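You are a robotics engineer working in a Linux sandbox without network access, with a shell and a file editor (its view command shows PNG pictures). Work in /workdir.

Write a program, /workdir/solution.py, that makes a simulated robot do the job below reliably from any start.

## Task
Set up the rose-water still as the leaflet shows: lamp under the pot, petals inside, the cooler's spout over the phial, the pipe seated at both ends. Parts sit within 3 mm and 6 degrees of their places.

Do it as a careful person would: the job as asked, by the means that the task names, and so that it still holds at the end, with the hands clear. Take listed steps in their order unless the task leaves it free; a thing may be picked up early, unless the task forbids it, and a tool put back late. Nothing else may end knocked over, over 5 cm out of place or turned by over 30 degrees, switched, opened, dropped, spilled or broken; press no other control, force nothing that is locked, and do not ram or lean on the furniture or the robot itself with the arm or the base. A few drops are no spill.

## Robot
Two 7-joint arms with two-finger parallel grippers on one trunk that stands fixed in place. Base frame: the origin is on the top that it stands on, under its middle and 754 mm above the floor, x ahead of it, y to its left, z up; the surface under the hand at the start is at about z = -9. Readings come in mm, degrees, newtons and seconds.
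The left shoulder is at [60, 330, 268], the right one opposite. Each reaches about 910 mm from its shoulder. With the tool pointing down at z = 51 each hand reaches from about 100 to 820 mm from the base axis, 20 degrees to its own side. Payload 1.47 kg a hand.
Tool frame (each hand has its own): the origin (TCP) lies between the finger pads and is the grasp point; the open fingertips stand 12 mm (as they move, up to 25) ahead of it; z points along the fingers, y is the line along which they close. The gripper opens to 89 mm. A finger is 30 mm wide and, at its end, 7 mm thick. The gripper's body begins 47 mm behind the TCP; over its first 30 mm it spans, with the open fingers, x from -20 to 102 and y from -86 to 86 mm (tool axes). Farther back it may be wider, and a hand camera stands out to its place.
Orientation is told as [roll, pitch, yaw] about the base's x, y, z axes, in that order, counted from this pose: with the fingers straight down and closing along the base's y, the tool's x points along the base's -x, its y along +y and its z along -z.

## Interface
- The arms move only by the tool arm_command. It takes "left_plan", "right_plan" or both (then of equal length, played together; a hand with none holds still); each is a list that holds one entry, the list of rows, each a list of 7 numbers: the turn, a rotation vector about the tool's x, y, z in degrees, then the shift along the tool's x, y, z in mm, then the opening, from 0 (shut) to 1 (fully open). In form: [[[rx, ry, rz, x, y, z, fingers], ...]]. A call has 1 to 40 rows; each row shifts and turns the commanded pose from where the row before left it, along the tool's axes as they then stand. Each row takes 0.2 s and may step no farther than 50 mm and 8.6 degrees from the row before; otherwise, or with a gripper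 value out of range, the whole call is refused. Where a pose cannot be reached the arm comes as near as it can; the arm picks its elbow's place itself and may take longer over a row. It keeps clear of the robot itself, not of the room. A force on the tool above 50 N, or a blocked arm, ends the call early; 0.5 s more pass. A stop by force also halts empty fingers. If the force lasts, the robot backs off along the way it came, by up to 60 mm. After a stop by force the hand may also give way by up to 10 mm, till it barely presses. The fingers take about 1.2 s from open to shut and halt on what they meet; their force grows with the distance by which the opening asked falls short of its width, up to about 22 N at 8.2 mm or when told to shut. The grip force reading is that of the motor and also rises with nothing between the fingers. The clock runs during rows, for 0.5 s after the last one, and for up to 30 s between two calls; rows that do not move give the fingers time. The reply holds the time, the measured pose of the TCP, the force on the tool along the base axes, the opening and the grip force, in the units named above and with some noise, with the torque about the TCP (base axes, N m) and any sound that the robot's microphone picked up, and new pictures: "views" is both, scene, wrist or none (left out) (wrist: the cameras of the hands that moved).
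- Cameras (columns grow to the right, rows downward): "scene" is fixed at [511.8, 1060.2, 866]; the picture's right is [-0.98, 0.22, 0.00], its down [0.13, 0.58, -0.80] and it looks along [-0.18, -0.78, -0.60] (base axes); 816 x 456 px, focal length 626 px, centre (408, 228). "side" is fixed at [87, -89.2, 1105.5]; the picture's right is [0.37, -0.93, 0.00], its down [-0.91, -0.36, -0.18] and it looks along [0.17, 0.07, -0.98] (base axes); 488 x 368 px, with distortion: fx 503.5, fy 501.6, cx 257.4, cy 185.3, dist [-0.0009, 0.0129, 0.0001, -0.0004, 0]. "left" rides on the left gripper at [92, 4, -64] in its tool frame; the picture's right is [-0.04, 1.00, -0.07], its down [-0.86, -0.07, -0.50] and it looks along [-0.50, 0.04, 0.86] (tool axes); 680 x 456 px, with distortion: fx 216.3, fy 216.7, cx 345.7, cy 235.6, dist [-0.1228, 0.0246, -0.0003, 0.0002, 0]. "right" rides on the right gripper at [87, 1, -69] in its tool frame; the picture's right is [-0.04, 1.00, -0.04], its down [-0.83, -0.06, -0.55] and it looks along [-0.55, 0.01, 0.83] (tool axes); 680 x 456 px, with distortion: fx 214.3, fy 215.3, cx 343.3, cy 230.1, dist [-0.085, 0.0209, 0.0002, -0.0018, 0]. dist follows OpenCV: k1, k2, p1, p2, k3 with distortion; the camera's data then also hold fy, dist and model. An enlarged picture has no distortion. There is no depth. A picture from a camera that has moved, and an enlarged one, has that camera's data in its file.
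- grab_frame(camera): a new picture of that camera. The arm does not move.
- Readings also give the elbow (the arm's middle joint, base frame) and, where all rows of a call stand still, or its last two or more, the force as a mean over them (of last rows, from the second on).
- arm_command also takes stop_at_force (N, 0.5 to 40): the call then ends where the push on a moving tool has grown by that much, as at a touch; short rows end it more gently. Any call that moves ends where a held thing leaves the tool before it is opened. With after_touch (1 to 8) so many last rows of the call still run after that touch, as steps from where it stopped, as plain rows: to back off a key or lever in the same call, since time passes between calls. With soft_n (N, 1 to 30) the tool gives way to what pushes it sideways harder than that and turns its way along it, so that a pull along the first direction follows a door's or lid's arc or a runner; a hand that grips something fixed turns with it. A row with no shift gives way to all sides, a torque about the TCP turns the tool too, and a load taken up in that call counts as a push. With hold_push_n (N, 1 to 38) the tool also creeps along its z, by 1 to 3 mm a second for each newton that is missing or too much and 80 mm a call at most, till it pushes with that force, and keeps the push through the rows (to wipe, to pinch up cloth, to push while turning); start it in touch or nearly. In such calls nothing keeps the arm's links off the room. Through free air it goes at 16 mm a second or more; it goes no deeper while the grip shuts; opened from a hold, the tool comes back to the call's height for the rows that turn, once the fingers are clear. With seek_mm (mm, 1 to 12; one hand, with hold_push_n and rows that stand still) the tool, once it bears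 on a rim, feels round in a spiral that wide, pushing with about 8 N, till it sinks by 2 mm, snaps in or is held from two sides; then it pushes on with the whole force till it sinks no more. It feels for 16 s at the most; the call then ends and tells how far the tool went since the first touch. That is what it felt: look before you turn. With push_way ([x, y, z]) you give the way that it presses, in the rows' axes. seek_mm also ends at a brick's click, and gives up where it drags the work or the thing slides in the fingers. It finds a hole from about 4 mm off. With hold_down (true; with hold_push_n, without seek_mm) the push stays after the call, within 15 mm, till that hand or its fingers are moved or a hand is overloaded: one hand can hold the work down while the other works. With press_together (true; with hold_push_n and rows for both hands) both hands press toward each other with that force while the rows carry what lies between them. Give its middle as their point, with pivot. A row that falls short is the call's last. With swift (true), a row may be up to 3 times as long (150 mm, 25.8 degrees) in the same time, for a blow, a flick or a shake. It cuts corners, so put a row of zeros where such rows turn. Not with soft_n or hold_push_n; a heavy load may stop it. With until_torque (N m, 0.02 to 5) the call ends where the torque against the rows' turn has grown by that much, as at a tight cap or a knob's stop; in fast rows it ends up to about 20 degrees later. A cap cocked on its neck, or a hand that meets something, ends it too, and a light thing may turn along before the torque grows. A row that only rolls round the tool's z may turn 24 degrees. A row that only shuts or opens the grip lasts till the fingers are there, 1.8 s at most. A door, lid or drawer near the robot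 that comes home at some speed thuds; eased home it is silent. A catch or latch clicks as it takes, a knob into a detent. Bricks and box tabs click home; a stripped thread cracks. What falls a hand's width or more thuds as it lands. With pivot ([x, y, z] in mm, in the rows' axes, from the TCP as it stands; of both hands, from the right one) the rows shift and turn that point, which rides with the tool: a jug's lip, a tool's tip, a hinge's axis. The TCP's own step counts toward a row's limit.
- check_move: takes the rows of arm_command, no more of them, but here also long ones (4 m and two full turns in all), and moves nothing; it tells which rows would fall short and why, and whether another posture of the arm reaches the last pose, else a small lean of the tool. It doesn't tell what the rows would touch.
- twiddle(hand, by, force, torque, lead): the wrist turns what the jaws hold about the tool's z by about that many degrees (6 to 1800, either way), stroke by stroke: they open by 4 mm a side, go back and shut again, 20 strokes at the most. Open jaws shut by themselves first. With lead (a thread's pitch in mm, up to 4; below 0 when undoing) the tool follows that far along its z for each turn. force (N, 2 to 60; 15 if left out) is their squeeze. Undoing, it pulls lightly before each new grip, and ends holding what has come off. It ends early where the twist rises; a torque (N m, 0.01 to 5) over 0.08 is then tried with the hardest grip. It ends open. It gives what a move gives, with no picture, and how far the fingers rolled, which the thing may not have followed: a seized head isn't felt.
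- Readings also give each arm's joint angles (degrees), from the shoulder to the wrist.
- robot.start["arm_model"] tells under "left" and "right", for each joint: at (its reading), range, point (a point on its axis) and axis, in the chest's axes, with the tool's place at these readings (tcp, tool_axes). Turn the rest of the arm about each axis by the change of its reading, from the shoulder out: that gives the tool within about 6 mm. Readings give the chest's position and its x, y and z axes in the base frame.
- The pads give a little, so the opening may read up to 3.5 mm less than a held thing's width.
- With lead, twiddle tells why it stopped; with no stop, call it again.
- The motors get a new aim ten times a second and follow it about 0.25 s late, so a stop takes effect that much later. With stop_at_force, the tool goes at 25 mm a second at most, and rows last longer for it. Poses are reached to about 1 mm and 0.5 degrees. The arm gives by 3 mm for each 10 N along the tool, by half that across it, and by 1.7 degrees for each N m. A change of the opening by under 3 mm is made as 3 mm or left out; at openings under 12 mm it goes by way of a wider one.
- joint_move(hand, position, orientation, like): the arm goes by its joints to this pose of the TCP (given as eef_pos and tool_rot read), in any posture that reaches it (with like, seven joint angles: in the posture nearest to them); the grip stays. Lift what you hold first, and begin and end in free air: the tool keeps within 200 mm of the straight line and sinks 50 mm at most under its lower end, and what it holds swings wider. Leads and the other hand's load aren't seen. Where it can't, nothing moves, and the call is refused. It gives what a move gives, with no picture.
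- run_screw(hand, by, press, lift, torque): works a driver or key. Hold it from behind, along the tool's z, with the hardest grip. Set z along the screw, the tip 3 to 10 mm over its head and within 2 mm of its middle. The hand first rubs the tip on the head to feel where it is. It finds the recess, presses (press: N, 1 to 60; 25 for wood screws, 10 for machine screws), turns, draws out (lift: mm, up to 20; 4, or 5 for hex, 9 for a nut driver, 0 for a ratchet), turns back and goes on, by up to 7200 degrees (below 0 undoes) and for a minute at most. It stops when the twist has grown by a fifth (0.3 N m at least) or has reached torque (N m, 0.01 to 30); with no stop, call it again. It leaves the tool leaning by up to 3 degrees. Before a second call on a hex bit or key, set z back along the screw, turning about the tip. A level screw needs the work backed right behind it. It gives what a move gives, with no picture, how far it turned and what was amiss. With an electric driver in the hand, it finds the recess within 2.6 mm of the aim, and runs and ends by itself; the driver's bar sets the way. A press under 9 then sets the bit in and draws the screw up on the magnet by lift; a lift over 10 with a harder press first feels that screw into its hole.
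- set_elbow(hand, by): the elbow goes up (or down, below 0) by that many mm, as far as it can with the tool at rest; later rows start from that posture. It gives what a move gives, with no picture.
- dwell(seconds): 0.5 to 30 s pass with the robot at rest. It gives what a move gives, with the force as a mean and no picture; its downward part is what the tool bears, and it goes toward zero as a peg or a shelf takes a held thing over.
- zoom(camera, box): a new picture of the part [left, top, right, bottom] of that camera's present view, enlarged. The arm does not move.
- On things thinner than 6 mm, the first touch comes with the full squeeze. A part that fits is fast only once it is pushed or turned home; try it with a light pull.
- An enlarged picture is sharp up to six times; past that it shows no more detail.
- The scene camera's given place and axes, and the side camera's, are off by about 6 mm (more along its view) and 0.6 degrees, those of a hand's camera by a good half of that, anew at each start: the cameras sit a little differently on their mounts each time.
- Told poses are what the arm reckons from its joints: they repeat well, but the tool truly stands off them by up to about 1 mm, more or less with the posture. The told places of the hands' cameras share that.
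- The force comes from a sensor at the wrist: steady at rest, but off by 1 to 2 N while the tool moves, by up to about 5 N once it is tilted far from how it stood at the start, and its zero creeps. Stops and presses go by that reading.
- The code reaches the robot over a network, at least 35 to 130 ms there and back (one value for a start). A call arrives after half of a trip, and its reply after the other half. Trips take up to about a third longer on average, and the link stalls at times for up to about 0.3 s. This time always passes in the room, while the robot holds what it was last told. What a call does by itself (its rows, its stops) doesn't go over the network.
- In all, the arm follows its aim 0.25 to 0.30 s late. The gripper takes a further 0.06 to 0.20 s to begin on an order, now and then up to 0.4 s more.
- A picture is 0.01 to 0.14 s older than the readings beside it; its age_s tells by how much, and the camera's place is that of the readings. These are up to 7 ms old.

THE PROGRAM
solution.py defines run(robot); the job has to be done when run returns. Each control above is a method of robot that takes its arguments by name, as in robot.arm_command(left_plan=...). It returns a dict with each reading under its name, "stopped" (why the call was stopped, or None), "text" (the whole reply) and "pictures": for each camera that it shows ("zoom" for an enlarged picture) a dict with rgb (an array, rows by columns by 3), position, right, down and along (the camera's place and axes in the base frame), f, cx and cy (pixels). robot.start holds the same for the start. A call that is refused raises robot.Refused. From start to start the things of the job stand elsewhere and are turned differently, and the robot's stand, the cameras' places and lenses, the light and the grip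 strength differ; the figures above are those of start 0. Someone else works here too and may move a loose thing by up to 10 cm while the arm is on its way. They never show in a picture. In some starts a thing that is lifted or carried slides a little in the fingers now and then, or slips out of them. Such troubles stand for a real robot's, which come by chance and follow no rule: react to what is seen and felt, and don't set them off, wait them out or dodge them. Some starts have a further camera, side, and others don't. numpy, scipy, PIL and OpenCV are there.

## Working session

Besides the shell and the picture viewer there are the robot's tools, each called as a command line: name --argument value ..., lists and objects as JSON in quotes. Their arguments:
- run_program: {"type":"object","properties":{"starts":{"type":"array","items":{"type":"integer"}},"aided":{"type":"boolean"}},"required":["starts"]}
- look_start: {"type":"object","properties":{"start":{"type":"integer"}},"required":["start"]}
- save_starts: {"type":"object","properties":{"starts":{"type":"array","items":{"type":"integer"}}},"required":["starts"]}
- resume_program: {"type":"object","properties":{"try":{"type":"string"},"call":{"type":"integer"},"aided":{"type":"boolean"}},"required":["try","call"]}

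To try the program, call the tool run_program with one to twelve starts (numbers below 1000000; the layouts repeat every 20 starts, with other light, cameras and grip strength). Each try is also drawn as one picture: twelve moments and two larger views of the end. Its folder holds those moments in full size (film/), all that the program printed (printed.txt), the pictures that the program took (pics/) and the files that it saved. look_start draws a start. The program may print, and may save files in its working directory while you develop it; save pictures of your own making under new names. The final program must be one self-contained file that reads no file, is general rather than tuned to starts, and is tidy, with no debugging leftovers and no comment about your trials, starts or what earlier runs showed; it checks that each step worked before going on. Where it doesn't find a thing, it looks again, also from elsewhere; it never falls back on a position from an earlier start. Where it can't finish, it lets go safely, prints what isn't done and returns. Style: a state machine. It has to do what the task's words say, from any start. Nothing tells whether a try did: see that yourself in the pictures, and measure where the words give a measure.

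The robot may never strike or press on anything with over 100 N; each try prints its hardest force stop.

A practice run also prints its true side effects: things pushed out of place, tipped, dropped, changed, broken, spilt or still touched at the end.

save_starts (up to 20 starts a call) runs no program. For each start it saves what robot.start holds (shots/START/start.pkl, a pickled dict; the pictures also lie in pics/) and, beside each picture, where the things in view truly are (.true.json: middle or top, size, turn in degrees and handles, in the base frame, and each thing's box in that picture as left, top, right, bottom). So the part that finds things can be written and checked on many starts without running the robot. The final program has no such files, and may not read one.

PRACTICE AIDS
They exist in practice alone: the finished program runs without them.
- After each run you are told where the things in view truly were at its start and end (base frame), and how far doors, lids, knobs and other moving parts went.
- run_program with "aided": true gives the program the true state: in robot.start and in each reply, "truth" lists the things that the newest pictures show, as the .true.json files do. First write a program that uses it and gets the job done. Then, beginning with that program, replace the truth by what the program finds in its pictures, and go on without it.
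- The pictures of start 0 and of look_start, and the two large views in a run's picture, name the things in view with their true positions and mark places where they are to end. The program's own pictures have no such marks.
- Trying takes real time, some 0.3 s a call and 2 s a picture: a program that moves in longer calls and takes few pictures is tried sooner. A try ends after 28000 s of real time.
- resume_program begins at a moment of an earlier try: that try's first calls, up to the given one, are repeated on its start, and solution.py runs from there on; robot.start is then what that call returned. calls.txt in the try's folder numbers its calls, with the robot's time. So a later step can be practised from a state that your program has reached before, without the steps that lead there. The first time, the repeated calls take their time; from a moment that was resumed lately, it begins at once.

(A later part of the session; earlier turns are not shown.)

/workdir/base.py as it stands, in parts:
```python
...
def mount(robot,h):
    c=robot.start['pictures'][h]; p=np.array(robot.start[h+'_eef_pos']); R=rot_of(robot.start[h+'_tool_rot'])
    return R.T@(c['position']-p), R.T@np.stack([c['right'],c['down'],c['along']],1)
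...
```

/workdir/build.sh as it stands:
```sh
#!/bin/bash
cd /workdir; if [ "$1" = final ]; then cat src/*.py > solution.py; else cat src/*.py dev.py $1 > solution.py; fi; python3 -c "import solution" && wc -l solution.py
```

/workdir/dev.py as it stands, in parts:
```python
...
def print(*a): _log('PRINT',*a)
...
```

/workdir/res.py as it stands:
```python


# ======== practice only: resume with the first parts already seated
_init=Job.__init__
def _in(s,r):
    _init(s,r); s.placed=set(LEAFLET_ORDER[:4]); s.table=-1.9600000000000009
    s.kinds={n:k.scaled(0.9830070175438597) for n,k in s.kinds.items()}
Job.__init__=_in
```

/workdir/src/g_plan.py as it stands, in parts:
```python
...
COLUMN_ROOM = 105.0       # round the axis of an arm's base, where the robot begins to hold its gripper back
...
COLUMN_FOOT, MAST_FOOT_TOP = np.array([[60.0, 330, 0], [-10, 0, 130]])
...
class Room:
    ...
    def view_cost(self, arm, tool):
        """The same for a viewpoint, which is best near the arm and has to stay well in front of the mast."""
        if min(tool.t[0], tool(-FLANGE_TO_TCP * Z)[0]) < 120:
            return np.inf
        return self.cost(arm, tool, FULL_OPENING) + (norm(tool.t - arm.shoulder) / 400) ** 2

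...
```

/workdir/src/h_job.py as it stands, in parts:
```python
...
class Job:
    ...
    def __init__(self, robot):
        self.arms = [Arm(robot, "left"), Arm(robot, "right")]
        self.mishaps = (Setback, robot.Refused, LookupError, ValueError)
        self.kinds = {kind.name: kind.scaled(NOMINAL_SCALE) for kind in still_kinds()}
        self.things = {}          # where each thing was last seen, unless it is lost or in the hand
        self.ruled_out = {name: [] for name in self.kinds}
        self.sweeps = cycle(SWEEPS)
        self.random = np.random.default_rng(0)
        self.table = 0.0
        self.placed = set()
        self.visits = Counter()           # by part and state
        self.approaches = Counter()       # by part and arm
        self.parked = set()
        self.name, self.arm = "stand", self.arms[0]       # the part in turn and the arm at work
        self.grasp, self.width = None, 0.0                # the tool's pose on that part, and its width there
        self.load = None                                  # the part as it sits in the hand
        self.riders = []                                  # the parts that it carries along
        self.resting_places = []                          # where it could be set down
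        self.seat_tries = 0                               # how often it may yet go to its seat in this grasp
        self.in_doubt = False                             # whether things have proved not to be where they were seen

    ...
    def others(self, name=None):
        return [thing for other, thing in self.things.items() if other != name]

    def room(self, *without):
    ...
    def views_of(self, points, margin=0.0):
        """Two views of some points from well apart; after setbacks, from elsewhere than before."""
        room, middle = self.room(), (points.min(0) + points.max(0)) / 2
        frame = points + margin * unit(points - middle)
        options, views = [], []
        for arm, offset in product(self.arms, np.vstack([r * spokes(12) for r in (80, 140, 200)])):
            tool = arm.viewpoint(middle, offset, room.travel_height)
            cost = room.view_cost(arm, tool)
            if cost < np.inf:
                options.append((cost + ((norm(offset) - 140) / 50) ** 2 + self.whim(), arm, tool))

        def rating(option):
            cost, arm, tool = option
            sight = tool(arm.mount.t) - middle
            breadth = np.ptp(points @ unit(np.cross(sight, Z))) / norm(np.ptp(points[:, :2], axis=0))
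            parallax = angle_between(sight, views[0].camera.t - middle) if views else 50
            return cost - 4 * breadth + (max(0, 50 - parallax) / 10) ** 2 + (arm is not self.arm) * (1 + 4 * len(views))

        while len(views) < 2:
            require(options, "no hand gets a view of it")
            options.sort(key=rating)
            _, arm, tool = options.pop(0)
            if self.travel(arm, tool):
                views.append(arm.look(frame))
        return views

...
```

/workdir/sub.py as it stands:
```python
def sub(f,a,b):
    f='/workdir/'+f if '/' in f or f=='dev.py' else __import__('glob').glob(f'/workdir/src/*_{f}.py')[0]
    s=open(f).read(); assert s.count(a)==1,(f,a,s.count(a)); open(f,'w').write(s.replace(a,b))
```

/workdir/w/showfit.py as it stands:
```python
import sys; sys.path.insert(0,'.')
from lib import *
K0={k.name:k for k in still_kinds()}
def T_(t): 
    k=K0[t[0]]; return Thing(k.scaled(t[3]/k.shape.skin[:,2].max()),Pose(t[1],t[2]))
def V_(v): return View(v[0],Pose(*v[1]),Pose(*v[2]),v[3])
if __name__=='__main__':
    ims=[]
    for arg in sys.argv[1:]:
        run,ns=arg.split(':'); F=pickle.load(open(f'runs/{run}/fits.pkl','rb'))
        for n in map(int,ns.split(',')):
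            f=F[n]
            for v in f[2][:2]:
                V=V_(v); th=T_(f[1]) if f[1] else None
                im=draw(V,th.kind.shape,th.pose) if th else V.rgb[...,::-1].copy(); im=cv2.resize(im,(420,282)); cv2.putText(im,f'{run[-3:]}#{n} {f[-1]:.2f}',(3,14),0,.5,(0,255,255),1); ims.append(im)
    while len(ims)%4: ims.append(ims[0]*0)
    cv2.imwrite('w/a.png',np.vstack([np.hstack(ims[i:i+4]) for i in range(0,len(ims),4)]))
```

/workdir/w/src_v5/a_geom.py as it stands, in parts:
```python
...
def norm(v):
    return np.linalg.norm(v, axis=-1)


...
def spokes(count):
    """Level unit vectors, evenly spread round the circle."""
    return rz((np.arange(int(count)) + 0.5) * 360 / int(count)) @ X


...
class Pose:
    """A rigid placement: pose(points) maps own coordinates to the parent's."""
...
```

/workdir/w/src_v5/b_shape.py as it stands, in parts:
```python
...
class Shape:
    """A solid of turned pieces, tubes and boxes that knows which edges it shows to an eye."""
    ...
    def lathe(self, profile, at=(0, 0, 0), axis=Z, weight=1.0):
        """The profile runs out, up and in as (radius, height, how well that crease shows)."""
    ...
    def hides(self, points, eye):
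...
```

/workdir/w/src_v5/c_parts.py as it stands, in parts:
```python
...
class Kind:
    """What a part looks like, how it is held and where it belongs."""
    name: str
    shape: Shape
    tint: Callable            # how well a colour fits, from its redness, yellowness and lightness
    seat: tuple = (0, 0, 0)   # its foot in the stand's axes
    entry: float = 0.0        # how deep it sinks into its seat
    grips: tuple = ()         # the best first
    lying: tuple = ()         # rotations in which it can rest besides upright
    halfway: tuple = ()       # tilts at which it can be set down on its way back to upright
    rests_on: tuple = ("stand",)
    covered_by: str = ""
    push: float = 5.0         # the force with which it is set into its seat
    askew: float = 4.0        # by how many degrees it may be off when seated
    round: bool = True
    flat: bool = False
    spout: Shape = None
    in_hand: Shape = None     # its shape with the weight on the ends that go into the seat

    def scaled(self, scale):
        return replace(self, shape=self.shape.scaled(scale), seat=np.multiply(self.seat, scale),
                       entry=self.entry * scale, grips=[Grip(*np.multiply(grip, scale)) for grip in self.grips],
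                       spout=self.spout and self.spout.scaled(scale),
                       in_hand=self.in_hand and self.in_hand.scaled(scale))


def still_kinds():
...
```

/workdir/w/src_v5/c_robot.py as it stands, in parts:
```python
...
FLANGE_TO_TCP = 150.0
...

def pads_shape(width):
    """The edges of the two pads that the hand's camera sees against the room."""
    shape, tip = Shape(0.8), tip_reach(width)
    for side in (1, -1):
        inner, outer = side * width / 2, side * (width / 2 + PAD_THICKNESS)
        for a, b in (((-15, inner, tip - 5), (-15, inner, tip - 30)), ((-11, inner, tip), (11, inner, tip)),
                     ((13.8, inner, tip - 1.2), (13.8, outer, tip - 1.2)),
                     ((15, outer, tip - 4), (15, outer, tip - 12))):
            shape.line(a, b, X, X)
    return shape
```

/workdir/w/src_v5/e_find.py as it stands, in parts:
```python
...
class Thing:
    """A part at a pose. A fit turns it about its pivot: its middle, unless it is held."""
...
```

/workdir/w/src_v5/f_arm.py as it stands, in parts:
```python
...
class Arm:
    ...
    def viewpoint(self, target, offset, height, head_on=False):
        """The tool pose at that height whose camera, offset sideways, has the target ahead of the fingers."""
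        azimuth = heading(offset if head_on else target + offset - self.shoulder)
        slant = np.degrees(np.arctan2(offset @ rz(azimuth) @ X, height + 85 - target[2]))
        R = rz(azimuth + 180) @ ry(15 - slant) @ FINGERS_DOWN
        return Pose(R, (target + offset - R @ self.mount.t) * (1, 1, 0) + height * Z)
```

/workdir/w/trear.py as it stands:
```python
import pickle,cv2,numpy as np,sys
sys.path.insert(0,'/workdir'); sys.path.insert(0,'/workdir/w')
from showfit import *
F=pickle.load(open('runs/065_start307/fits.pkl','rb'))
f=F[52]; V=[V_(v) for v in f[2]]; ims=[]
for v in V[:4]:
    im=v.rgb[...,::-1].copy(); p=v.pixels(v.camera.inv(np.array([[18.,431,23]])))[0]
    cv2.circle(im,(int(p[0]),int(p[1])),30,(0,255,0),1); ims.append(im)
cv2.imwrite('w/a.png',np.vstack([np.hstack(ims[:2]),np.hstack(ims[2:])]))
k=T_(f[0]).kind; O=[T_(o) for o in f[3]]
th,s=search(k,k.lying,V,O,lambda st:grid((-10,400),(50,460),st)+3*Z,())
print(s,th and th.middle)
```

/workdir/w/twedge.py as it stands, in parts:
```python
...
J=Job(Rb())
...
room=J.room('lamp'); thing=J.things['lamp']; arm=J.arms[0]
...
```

View /workdir/w/a.png

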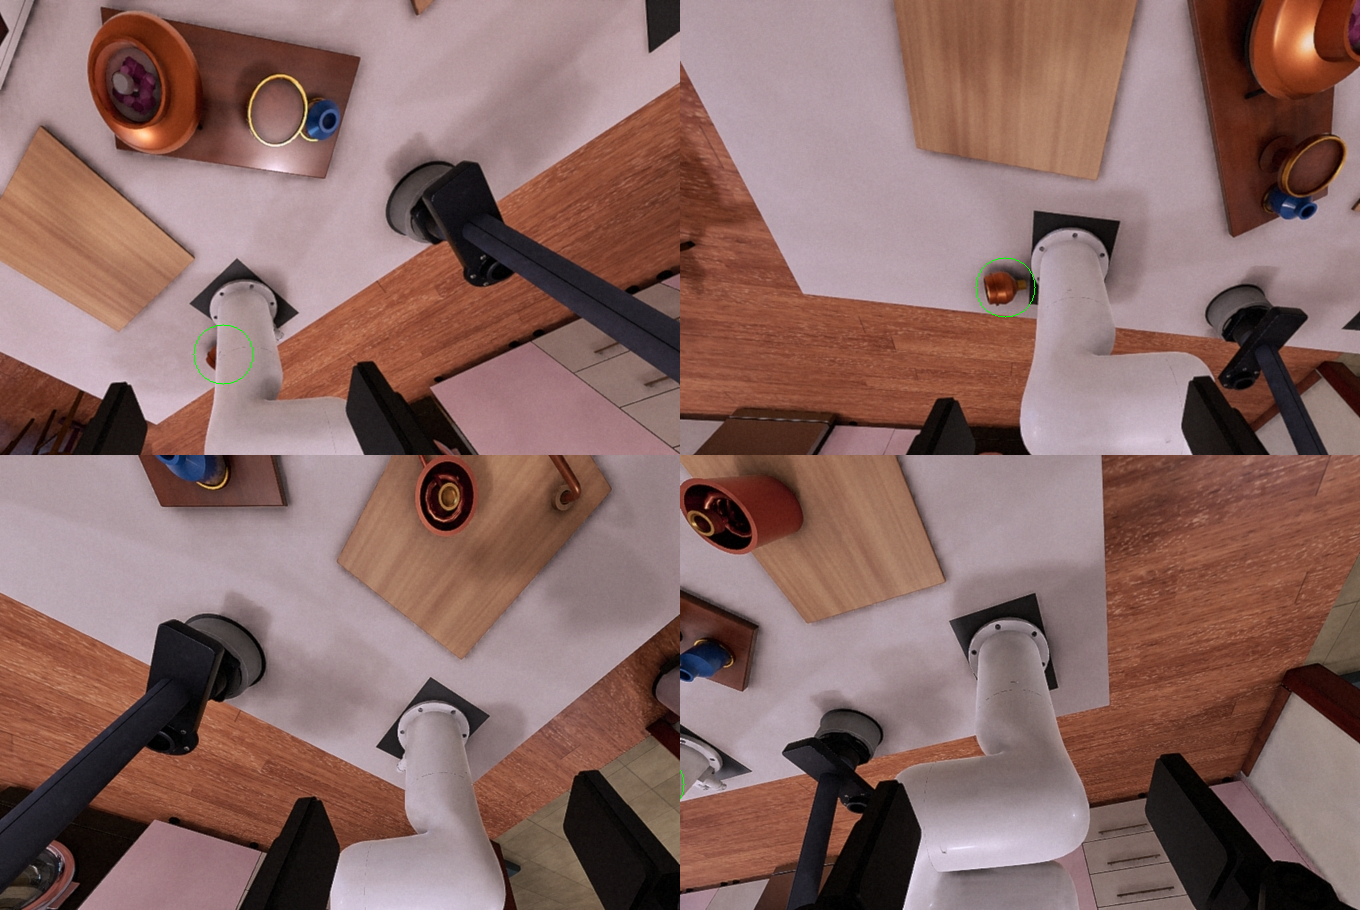

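```bash
cd /workdir && sed -n 1,98p src/e_find.py; sed -n 156,183p src/e_find.py; grep -n "self.others(" src/h_job.py | wc -l
```

```text
# ---------------------------------------------------------------- finding things

WORK_DEPTH = 460.0        # the parts lie within this distance ahead
WORK_AREA = np.array([[50.0, -700.0], [WORK_DEPTH + 120, 700.0]])


class Thing:
    """A part at a pose. A fit turns it about its pivot: its middle, unless it is held."""

    def __init__(self, kind, pose, pivot=None):
        self.kind, self.pose = kind, pose
        self.points = pose(kind.shape.skin)
        self.middle = (self.points.min(0) + self.points.max(0)) / 2
        self.radius = norm(self.points - self.middle).max()
        self.pivot = self.middle if pivot is None else pivot

    def hides(self, points, eye):
        hidden = norm(np.cross(self.middle - eye, unit(points - eye))) < self.radius
        back = self.pose.inv
        hidden[hidden] = self.kind.shape.hides(back(points[hidden]), back(eye))
        return hidden

    def overlaps(self, other):
        """Whether it takes up the other's room; its sole does not count where it may be standing on the other."""
        body, sole = self.points, self.points[:, 2].min()
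        if sole > other.points[:, 2].min() + 10:
            body = body[body[:, 2] > sole + 5]
        return np.mean(cKDTree(other.points).query(body, distance_upper_bound=5)[0] < 5) > 0.2

    def tint(self, view):
        core = self.pose(core_points(self.kind))
        core = core[view.shows(core)]
        return float(self.kind.tint(*(c[view.lookup(core)] for c in view.colours)).mean()) if len(core) else 0.0


def core_points(kind):
    """A few points that lie well within the part's silhouette from any side."""
    skin = kind.shape.skin
    picks = skin[np.random.default_rng(0).choice(len(skin), 24, replace=False)]
    return np.array([skin[norm(skin - p) < 25].mean(0) for p in picks])


def unhidden(view, others):
    def shown(points):
        keep = view.shows(points)
        for other in others:
            keep[keep] = ~other.hides(points[keep], view.camera.t)
        return keep

    return shown


def nudged(thing, x):
    return thing.pose.turned(turn(x[3:6]), thing.pivot).shifted(x[:3])


def match(thing, views, others, spread, reach, load=None):
    """The shift, turn and growth that fit a thing to the views, as the last view has it, and the quality.

    Each earlier view may be off by as much as the arm's reckoning drifts on the way from there.
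    """
    def sighting(k, view):
        def place(x):
            drift = x[7 + 3 * k:10 + 3 * k] if view is not views[-1] else 0
            return view.camera.shifted(drift).inv @ nudged(thing, x), 1 + x[6]

        blinds = list(others) + ([Thing(load.kind, view.tool @ load.pose)] if load else [])
        return Sighting(view, thing.kind.shape, place, unhidden(view, blinds))

    ways = [views[-1].tool.inv @ view.tool for view in views[:-1]]
    drifts = [min(views[0].most_drift, 0.002 * norm(way.t) + 0.008 * norm(turn_vector(way.R))) for way in ways]
    spread = np.r_[spread, np.zeros(7 - len(spread)), np.repeat(drifts, 3)]
    return fit([sighting(k, view) for k, view in enumerate(views)], spread, reach)


def refine(thing, views, others, spread, reach, load=None):
    x, quality = match(thing, views, others, spread, reach, load)
    return Thing(thing.kind, nudged(thing, x)), quality


def with_spout(thing, views, others):
    """A part turned about its axis to where the views show its spout, and how well the spout shows."""
    spout, best = thing.kind.spout, (0.0, thing.pose)
    for spin in range(0, 360, 12):
        def pose(x):
            return thing.pose @ Pose(rz(spin + x[0]), x[1:])

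        body = Thing(thing.kind, thing.pose @ Pose(rz(spin + 180)))
        sightings = [Sighting(view, spout, lambda x, view=view: (view.camera.inv @ pose(x), 1),
                              unhidden(view, others + [body])) for view in views]
        x, quality = fit(sightings, (5, 0.7, 0.7, 1.5), 8, starts=12)
        seen = Thing(replace(thing.kind, shape=spout), pose(x))
        shown = max(s.shown(seen.points).mean() * np.sqrt(seen.tint(s.view)) for s in sightings)
        best = max(best, (quality * min(1, shown / 0.6), thing.pose @ Pose(rz(spin + x[0]))), key=lambda pair: pair[0])
    return Thing(thing.kind, best[1]), best[0]


def search(kind, stances, views, others, ground, ruled_out):
    """The likeliest place of a part in the views, away from the places ruled out, and its score."""
    def possible(thing):
        return (in_plain_view(thing, [view], others) > 0.6 and not any(map(thing.overlaps, others))
                and all(norm(thing.middle - place) > 20 for place in ruled_out))

    best, best_score, tried = None, 0.0, []
    for view in views:
        for guess in islice(filter(possible, islice(guesses(kind, stances, view, ground), 80)), 4):
            if all(norm(guess.points - thing.points).mean() > 6 for thing in tried):
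                seeing = [v for v in views if v.shows(guess.points[::5]).mean() > 0.4]
                thing, quality = refine(guess, seeing, others, (4, 4, 4, 5, 5, 5), 10)
                tried += [guess, thing]
                score = quality * np.sqrt(min(1, thing.tint(view) / 0.7))
                if score > best_score and possible(thing):
                    best, best_score = thing, score
    return best, best_score


def fit_mount(mount, views):
    """The hand camera's true mount, from where it sees its own finger pads, and the quality."""
    def moved(x):
        return Pose(turn(x[3:]) @ mount.R, mount.t + x[:3])

    sightings = [Sighting(view, pads_shape(view.width), lambda x: (moved(x).inv, 1), view.frames) for view in views]
    x, quality = fit(sightings, (3, 3, 5, 0.3, 0.3, 0.3), 18, starts=96)
    return moved(x), quality
9
```

```bash
cd /workdir && python3 - <<'E'
from sub import sub
sub('robot','''def pads_shape(width):''','''def column_shape():
    """An arm's base up to the shoulder."""
    return Shape(6.0).lathe([(0, 0, 0), (46, 0, 0), (46, 320, 0), (0, 320, 0)])


def pads_shape(width):''')
sub('job','''        self.ruled_out = {''','''        self.columns = [Thing(Kind("column", column_shape()), Pose(t=arm.shoulder * (1, 1, 0))) for arm in self.arms]
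        self.ruled_out = {''')
sub('parts','    tint: Callable            # how well','    tint: Callable = None     # how well')
sub('job','''        return [thing for other, thing in self.things.items() if other != name]
''','''        return [thing for other, thing in self.things.items() if other != name] + self.columns
''')
sub('job','''            if cost < np.inf:
                options.append((cost + ((norm(offset)''','''            if cost < np.inf and not any(column.hides(middle[None], tool(arm.mount.t))[0] for column in self.columns):
                options.append((cost + ((norm(offset)''')
sub('w/showfit.py',"K0={k.name:k for k in still_kinds()}","K0={k.name:k for k in still_kinds()+[Kind('column',column_shape())]}")
E
./build.sh final; cat lib.py | head -5; sed -i 's/^k=T_(f\[0\]).kind; O=.*/k=T_(f[0]).kind; O=[T_(o) for o in f[3]]+[Thing(K0["column"],Pose(t=(60,y,0))) for y in (330,-330)]/' w/trear.py; python3 w/trear.py;  ./build.sh res.py
```

```text
1930 solution.py
import glob,os,pickle,json,sys,time
for _f in sorted(glob.glob('/workdir/src/*.py')): exec(compile(open(_f).read(),_f,'exec'))
from mos import mosaic
np.set_printoptions(precision=2,suppress=True,linewidth=200)
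NAMES=dict(stand='still stand',lamp='spirit lamp',phial='blue phial',pot='copper still pot',basket='petal basket',dome='onion dome',cooler='coil cooler',pipe='swan-neck pipe')
0.5015772581100464 [ 11.29 435.85  30.24]
2053 solution.py
```

resume_program --try "064_start307" --call 291 --aided true

```text
start 307: the program ran to its end; ended at 732 s after 240 calls; force stops 0; side effects: none; picture: runs/066_start307/film.png
truly, at the start (base frame, mm): still stand middle [291.0, 122.0, 43.0], turned -143.0 degrees; spirit lamp middle [264.0, 516.0, 25.0], turned 141.0 degrees; blue phial middle [204.0, -261.0, 37.0], turned 165.0 degrees; copper still pot middle [415.0, 451.0, 56.0], turned 2.0 degrees; petal basket middle [216.0, 330.0, 38.0], turned 44.0 degrees; onion dome middle [264.0, 430.0, 39.0], turned 30.0 degrees; coil cooler middle [326.0, -130.0, 61.0], turned 65.0 degrees; swan-neck pipe middle [406.0, -190.0, 40.0], turned -92.0 degrees; still leaflet middle [586.0, 171.0, 123.0], turned -90.0 degrees; pipe board middle [322.0, -187.0, 16.0], turned -92.0 degrees; pot board middle [325.0, 421.0, 3.0], turned -92.0 degrees; small yellow t-shirt middle [600.0, 490.0, 30.0], its own corners (two of the hem, then the upper outer ends) [[679.0, 491.0, 0.0], [606.0, 486.0, 0.0], [555.0, 591.0, 0.0], [651.0, 411.0, 0.0]], the middle of its top edge [517.0, 517.0, 4.0], 20% lying open
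truly, at the end (base frame, mm): still stand middle [291.0, 122.0, 43.0], turned -143.0 degrees; spirit lamp middle [356.0, 169.0, 34.0], turned 52.0 degrees; blue phial middle [208.0, 59.0, 46.0], turned -158.0 degrees; copper still pot middle [355.0, 169.0, 104.0], turned -38.0 degrees; petal basket middle [355.0, 169.0, 141.0], turned 5.0 degrees; onion dome middle [18.0, 431.0, 23.0], turned 129.0 degrees; coil cooler middle [326.0, -130.0, 61.0], turned 65.0 degrees; swan-neck pipe middle [406.0, -190.0, 40.0], turned -92.0 degrees
```

```bash
cd /workdir && grep -E "search.* dome|fit#.* dome|== |PRINT|FAILED|cannot" runs/066_start307/log.txt | grep -v -E "CHOOSE|INSPECT|RECOVER" | cut -c1-150 | head -30; grep PRINT runs/066_start307/log.txt | uniq -c | cut -c1-100
cat > w/tview.py <<'E'
from twedge import *
J.things={}; r=J.room()
for m in ((18,431,23),(18,230,23),(60,440,23),(100,-450,23),(13,162,20),(150,322,20)):
    m=np.array(m,float); c=Counter()
    for a,o in product(J.arms,np.vstack([k*spokes(12) for k in (80,140,200,260)])):
        t=a.viewpoint(m,o,r.travel_height)
        if r.view_cost(a,t)<np.inf: c[a.name,round(norm(o)),any(k.hides(m[None],t(a.mount.t))[0] for k in J.columns)]+=1
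    print(m,dict(c))
E
./build.sh final; cd w; python3 tview.py | tail -6
```

```text
== PREPARE stand t=0 real=2
== SURVEY stand t=427.9 real=36
  search#3 dome 1 0.42 (array([ 25.65, 438.05,  31.58]), 4.3, 0) 1.6s
  search#4 dome 1 0.44 (array([ 18.81, 437.18,  38.11]), 20.0, -30) 3.6s
  search#5 dome 3 0.47 (array([ 17.92, 431.6 ,  24.43]), 87.6, -79) 29.1s
PRINT stand: no hand gets a view of it
== SURVEY dome t=509.2 real=162
== LOCATE dome t=524.7 real=187
PRINT dome: no hand gets a view of it
== LOCATE dome t=550.7 real=208
PRINT dome: no hand gets a view of it
== LOCATE dome t=562.4 real=221
PRINT dome: no hand gets a view of it
== LOCATE dome t=573.7 real=233
PRINT dome: no hand gets a view of it
== LOCATE dome t=585.2 real=245
PRINT dome: no hand gets a view of it
== LOCATE dome t=597.5 real=258
PRINT dome: no hand gets a view of it
== LOCATE dome t=608.8 real=270
PRINT dome: no hand gets a view of it
== LOCATE dome t=620.4 real=283
PRINT dome: no hand gets a view of it
== LOCATE dome t=632.5 real=295
PRINT dome: no hand gets a view of it
== LOCATE dome t=645.5 real=309
PRINT dome: no hand gets a view of it
== LOCATE dome t=656.6 real=321
PRINT dome: no hand gets a view of it
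== LOCATE dome t=669.0 real=335
      1 PRINT stand: no hand gets a view of it
     16 PRINT dome: no hand gets a view of it
      1 PRINT Not done, not in place: dome, cooler, pipe.
1930 solution.py
[ 18. 431.  23.] {('left', 200, False): 2, ('left', 260, False): 3, ('right', 200, True): 1, ('right', 260, True): 1, ('right', 260, False): 1}
[ 18. 230.  23.] {('left', 200, False): 2, ('left', 260, False): 3, ('right', 140, False): 2, ('right', 200, False): 3, ('right', 260, False): 3}
[ 60. 440.  23.] {('left', 200, False): 3, ('left', 260, False): 4, ('right', 200, False): 2, ('right', 260, False): 2}
[ 100. -450.   23.] {('left', 140, False): 1, ('left', 200, False): 3, ('left', 260, False): 2, ('right', 140, False): 2, ('right', 200, False): 4, ('right', 260, False): 5}
[ 13. 162.  20.] {('left', 200, False): 2, ('left', 260, False): 3, ('right', 140, False): 2, ('right', 200, False): 3, ('right', 260, False): 3}
[150. 322.  20.] {('left', 140, False): 4, ('left', 200, False): 6, ('left', 260, False): 6, ('right', 80, False): 4, ('right', 140, False): 4, ('right', 200, False): 3, ('right', 260, False): 3}
```

```bash
cd /workdir && python3 - <<'E'
from sub import sub
sub('plan','''        if min(tool.t[0], tool(-FLANGE_TO_TCP * Z)[0]) < 120:
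''','''        between_arms = abs(tool.t[1]) < COLUMN_FOOT[1] + COLUMN_ROOM
        if min(tool.t[0], tool(-FLANGE_TO_TCP * Z)[0]) < (120 if between_arms else 0):
''')
E
./build.sh final; cd w; python3 tview.py | tail -6 | head -1; cd ..; ./build.sh res.py
```

```text
1931 solution.py
[ 18. 431.  23.] {('left', 140, False): 3, ('left', 200, False): 3, ('left', 260, False): 4, ('right', 200, True): 1, ('right', 260, True): 1, ('right', 260, False): 1}
2054 solution.py
```

resume_program --try "064_start307" --call 291 --aided true

```text
start 307: the program ran to its end; ended at 1285 s after 496 calls; force stops 0; side effects: none; picture: runs/067_start307/film.png
truly, at the start (base frame, mm): still stand middle [291.0, 122.0, 43.0], turned -143.0 degrees; spirit lamp middle [264.0, 516.0, 25.0], turned 141.0 degrees; blue phial middle [204.0, -261.0, 37.0], turned 165.0 degrees; copper still pot middle [415.0, 451.0, 56.0], turned 2.0 degrees; petal basket middle [216.0, 330.0, 38.0], turned 44.0 degrees; onion dome middle [264.0, 430.0, 39.0], turned 30.0 degrees; coil cooler middle [326.0, -130.0, 61.0], turned 65.0 degrees; swan-neck pipe middle [406.0, -190.0, 40.0], turned -92.0 degrees; still leaflet middle [586.0, 171.0, 123.0], turned -90.0 degrees; pipe board middle [322.0, -187.0, 16.0], turned -92.0 degrees; pot board middle [325.0, 421.0, 3.0], turned -92.0 degrees; small yellow t-shirt middle [600.0, 490.0, 30.0], its own corners (two of the hem, then the upper outer ends) [[679.0, 491.0, 0.0], [606.0, 486.0, 0.0], [555.0, 591.0, 0.0], [651.0, 411.0, 0.0]], the middle of its top edge [517.0, 517.0, 4.0], 20% lying open
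truly, at the end (base frame, mm): still stand middle [291.0, 122.0, 43.0], turned -143.0 degrees; spirit lamp middle [356.0, 169.0, 34.0], turned 52.0 degrees; blue phial middle [208.0, 59.0, 46.0], turned -158.0 degrees; copper still pot middle [355.0, 169.0, 104.0], turned -38.0 degrees; petal basket middle [355.0, 169.0, 141.0], turned 5.0 degrees; onion dome middle [355.0, 169.0, 174.0], turned 141.0 degrees; coil cooler middle [240.0, 83.0, 137.0], turned -143.0 degrees; swan-neck pipe middle [305.0, 131.0, 212.0], turned -143.0 degrees
```

```bash
cd /workdir && grep -E "TRUTH|== |PRINT|VERDICT" runs/067_start307/log.txt | grep -v -E "CHOOSE|INSPECT|RECOVER" | sed -E 's/ size.*//; s/\.0//g; s/ real.*//' | cut -c1-130 | head -50; ./build.sh final; python3 w/lint.py
```

```text
== PREPARE stand t=0
== SURVEY stand t=428.8
== LOCATE dome t=507.5
== APPROACH dome t=524.2
== MAKE_ROOM dome t=524.2
== PUSH_FREE dome t=524.2
  TRUTH onion dome [18, 431, 23] -> [77, 472, 22] yaw 134 tilt 110
== LOCATE dome t=583.6
== APPROACH dome t=592.3
== MAKE_ROOM dome t=636.3
== PUSH_FREE dome t=636.3
  TRUTH onion dome [77, 472, 22] -> [138, 454, 22] yaw 151 tilt 110
== LOCATE dome t=679.8
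== APPROACH dome t=688.3
== MAKE_ROOM dome t=735.1
== PUSH_FREE dome t=735.1
  TRUTH onion dome [138, 454, 22] -> [121, 509, 22] yaw -177 tilt 110
== LOCATE dome t=784
== APPROACH dome t=792.8
== GRASP dome t=877.5
== SET_ASIDE dome t=887.2
== PUT_DOWN dome t=893.8
  TRUTH onion dome [121, 509, 22] -> [390, 358, 31] yaw 101 tilt 111
== LOCATE dome t=912.8
== APPROACH dome t=919.6
== GRASP dome t=937
== CARRY dome t=946.7
PRINT dome: the carry was stopped in row 8 (right hand): the held thing left the tool; the commanded pose is now the measured one
  TRUTH onion dome [390, 358, 31] -> [285, 270, 23] yaw -94 tilt 111
  TRUTH onion dome [285, 270, 23] -> [276, 272, 23] yaw -54 tilt 111
== LOCATE dome t=965.6
PRINT dome: it is no longer where it was
== SURVEY dome t=981.9
== LOCATE dome t=1038.2
== APPROACH dome t=1047
== GRASP dome t=1055.3
== CARRY dome t=1065
== SEAT dome t=1080.7
  TRUTH onion dome [276, 272, 23] -> [355, 169, 174] yaw 141 tilt 0
== CHECK dome t=1093.7
== LOCATE cooler t=1093.7
== APPROACH cooler t=1104.8
== GRASP cooler t=1120.2
== CARRY cooler t=1129.8
== SEAT cooler t=1141.7
  TRUTH coil cooler [326, -130, 61] -> [241, 82, 137] yaw -138 tilt 0
== CHECK cooler t=1153.2
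== LOCATE cooler t=1153.2
== APPROACH cooler t=1162
== GRASP cooler t=1175.7
1931 solution.py
unused top ['run']
unused attrs set()
unused methods []
blank runs []
```

View /workdir/runs/067_start307/film.png

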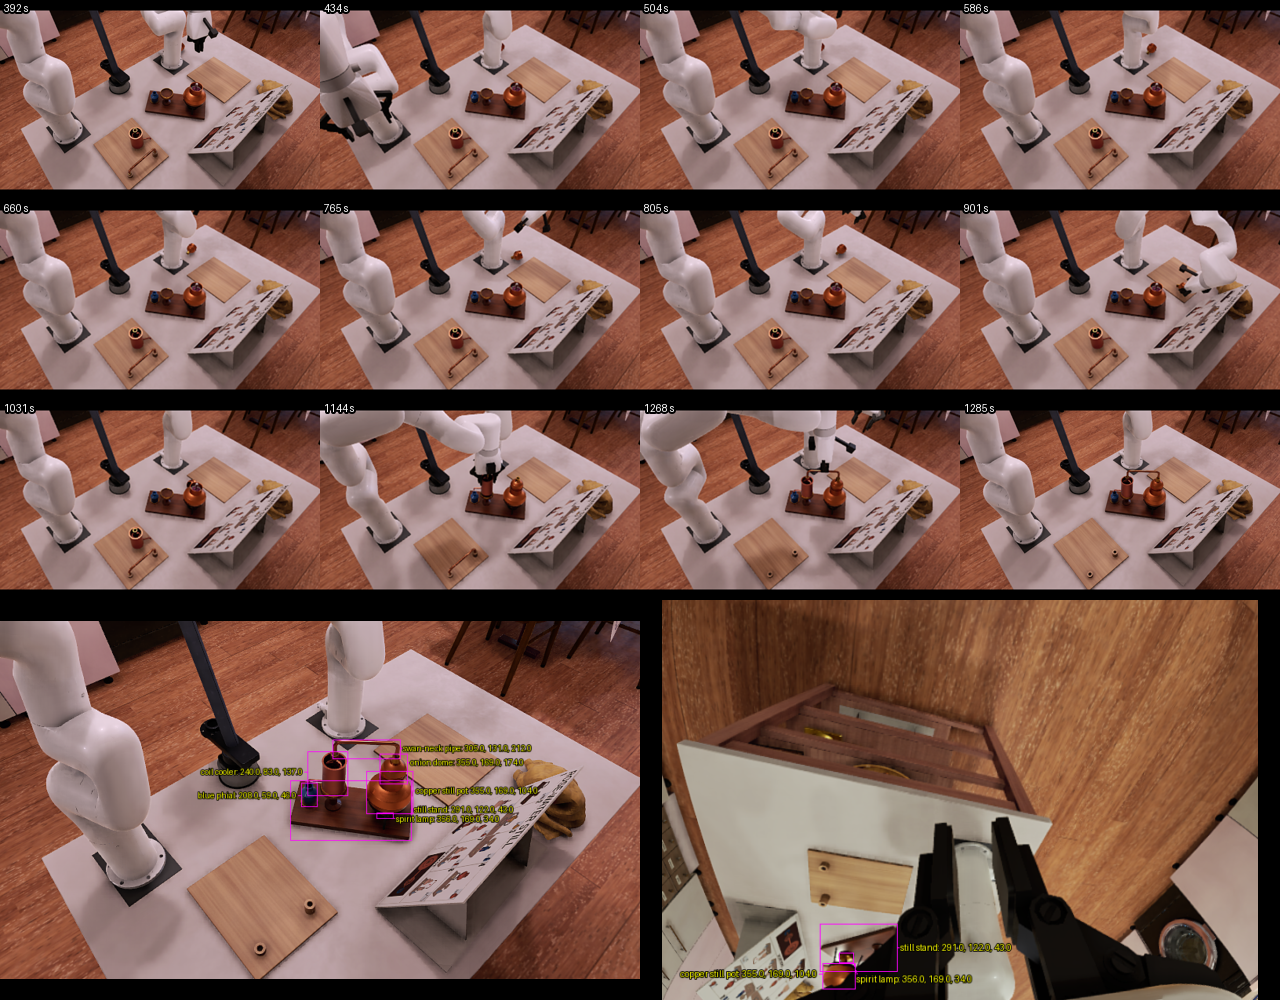

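```bash
cd /workdir && ./build.sh final && cp solution.py w/final_v6.py && rm -rf w/src_v6 && cp -r src w/src_v6 && awk 'length>120' solution.py | wc -l; diff w/final_v5.py solution.py | grep -c '^[<>]'; grep -n -i -E "open\(|pickle|truth" solution.py
```

```text
1931 solution.py
0
94
```

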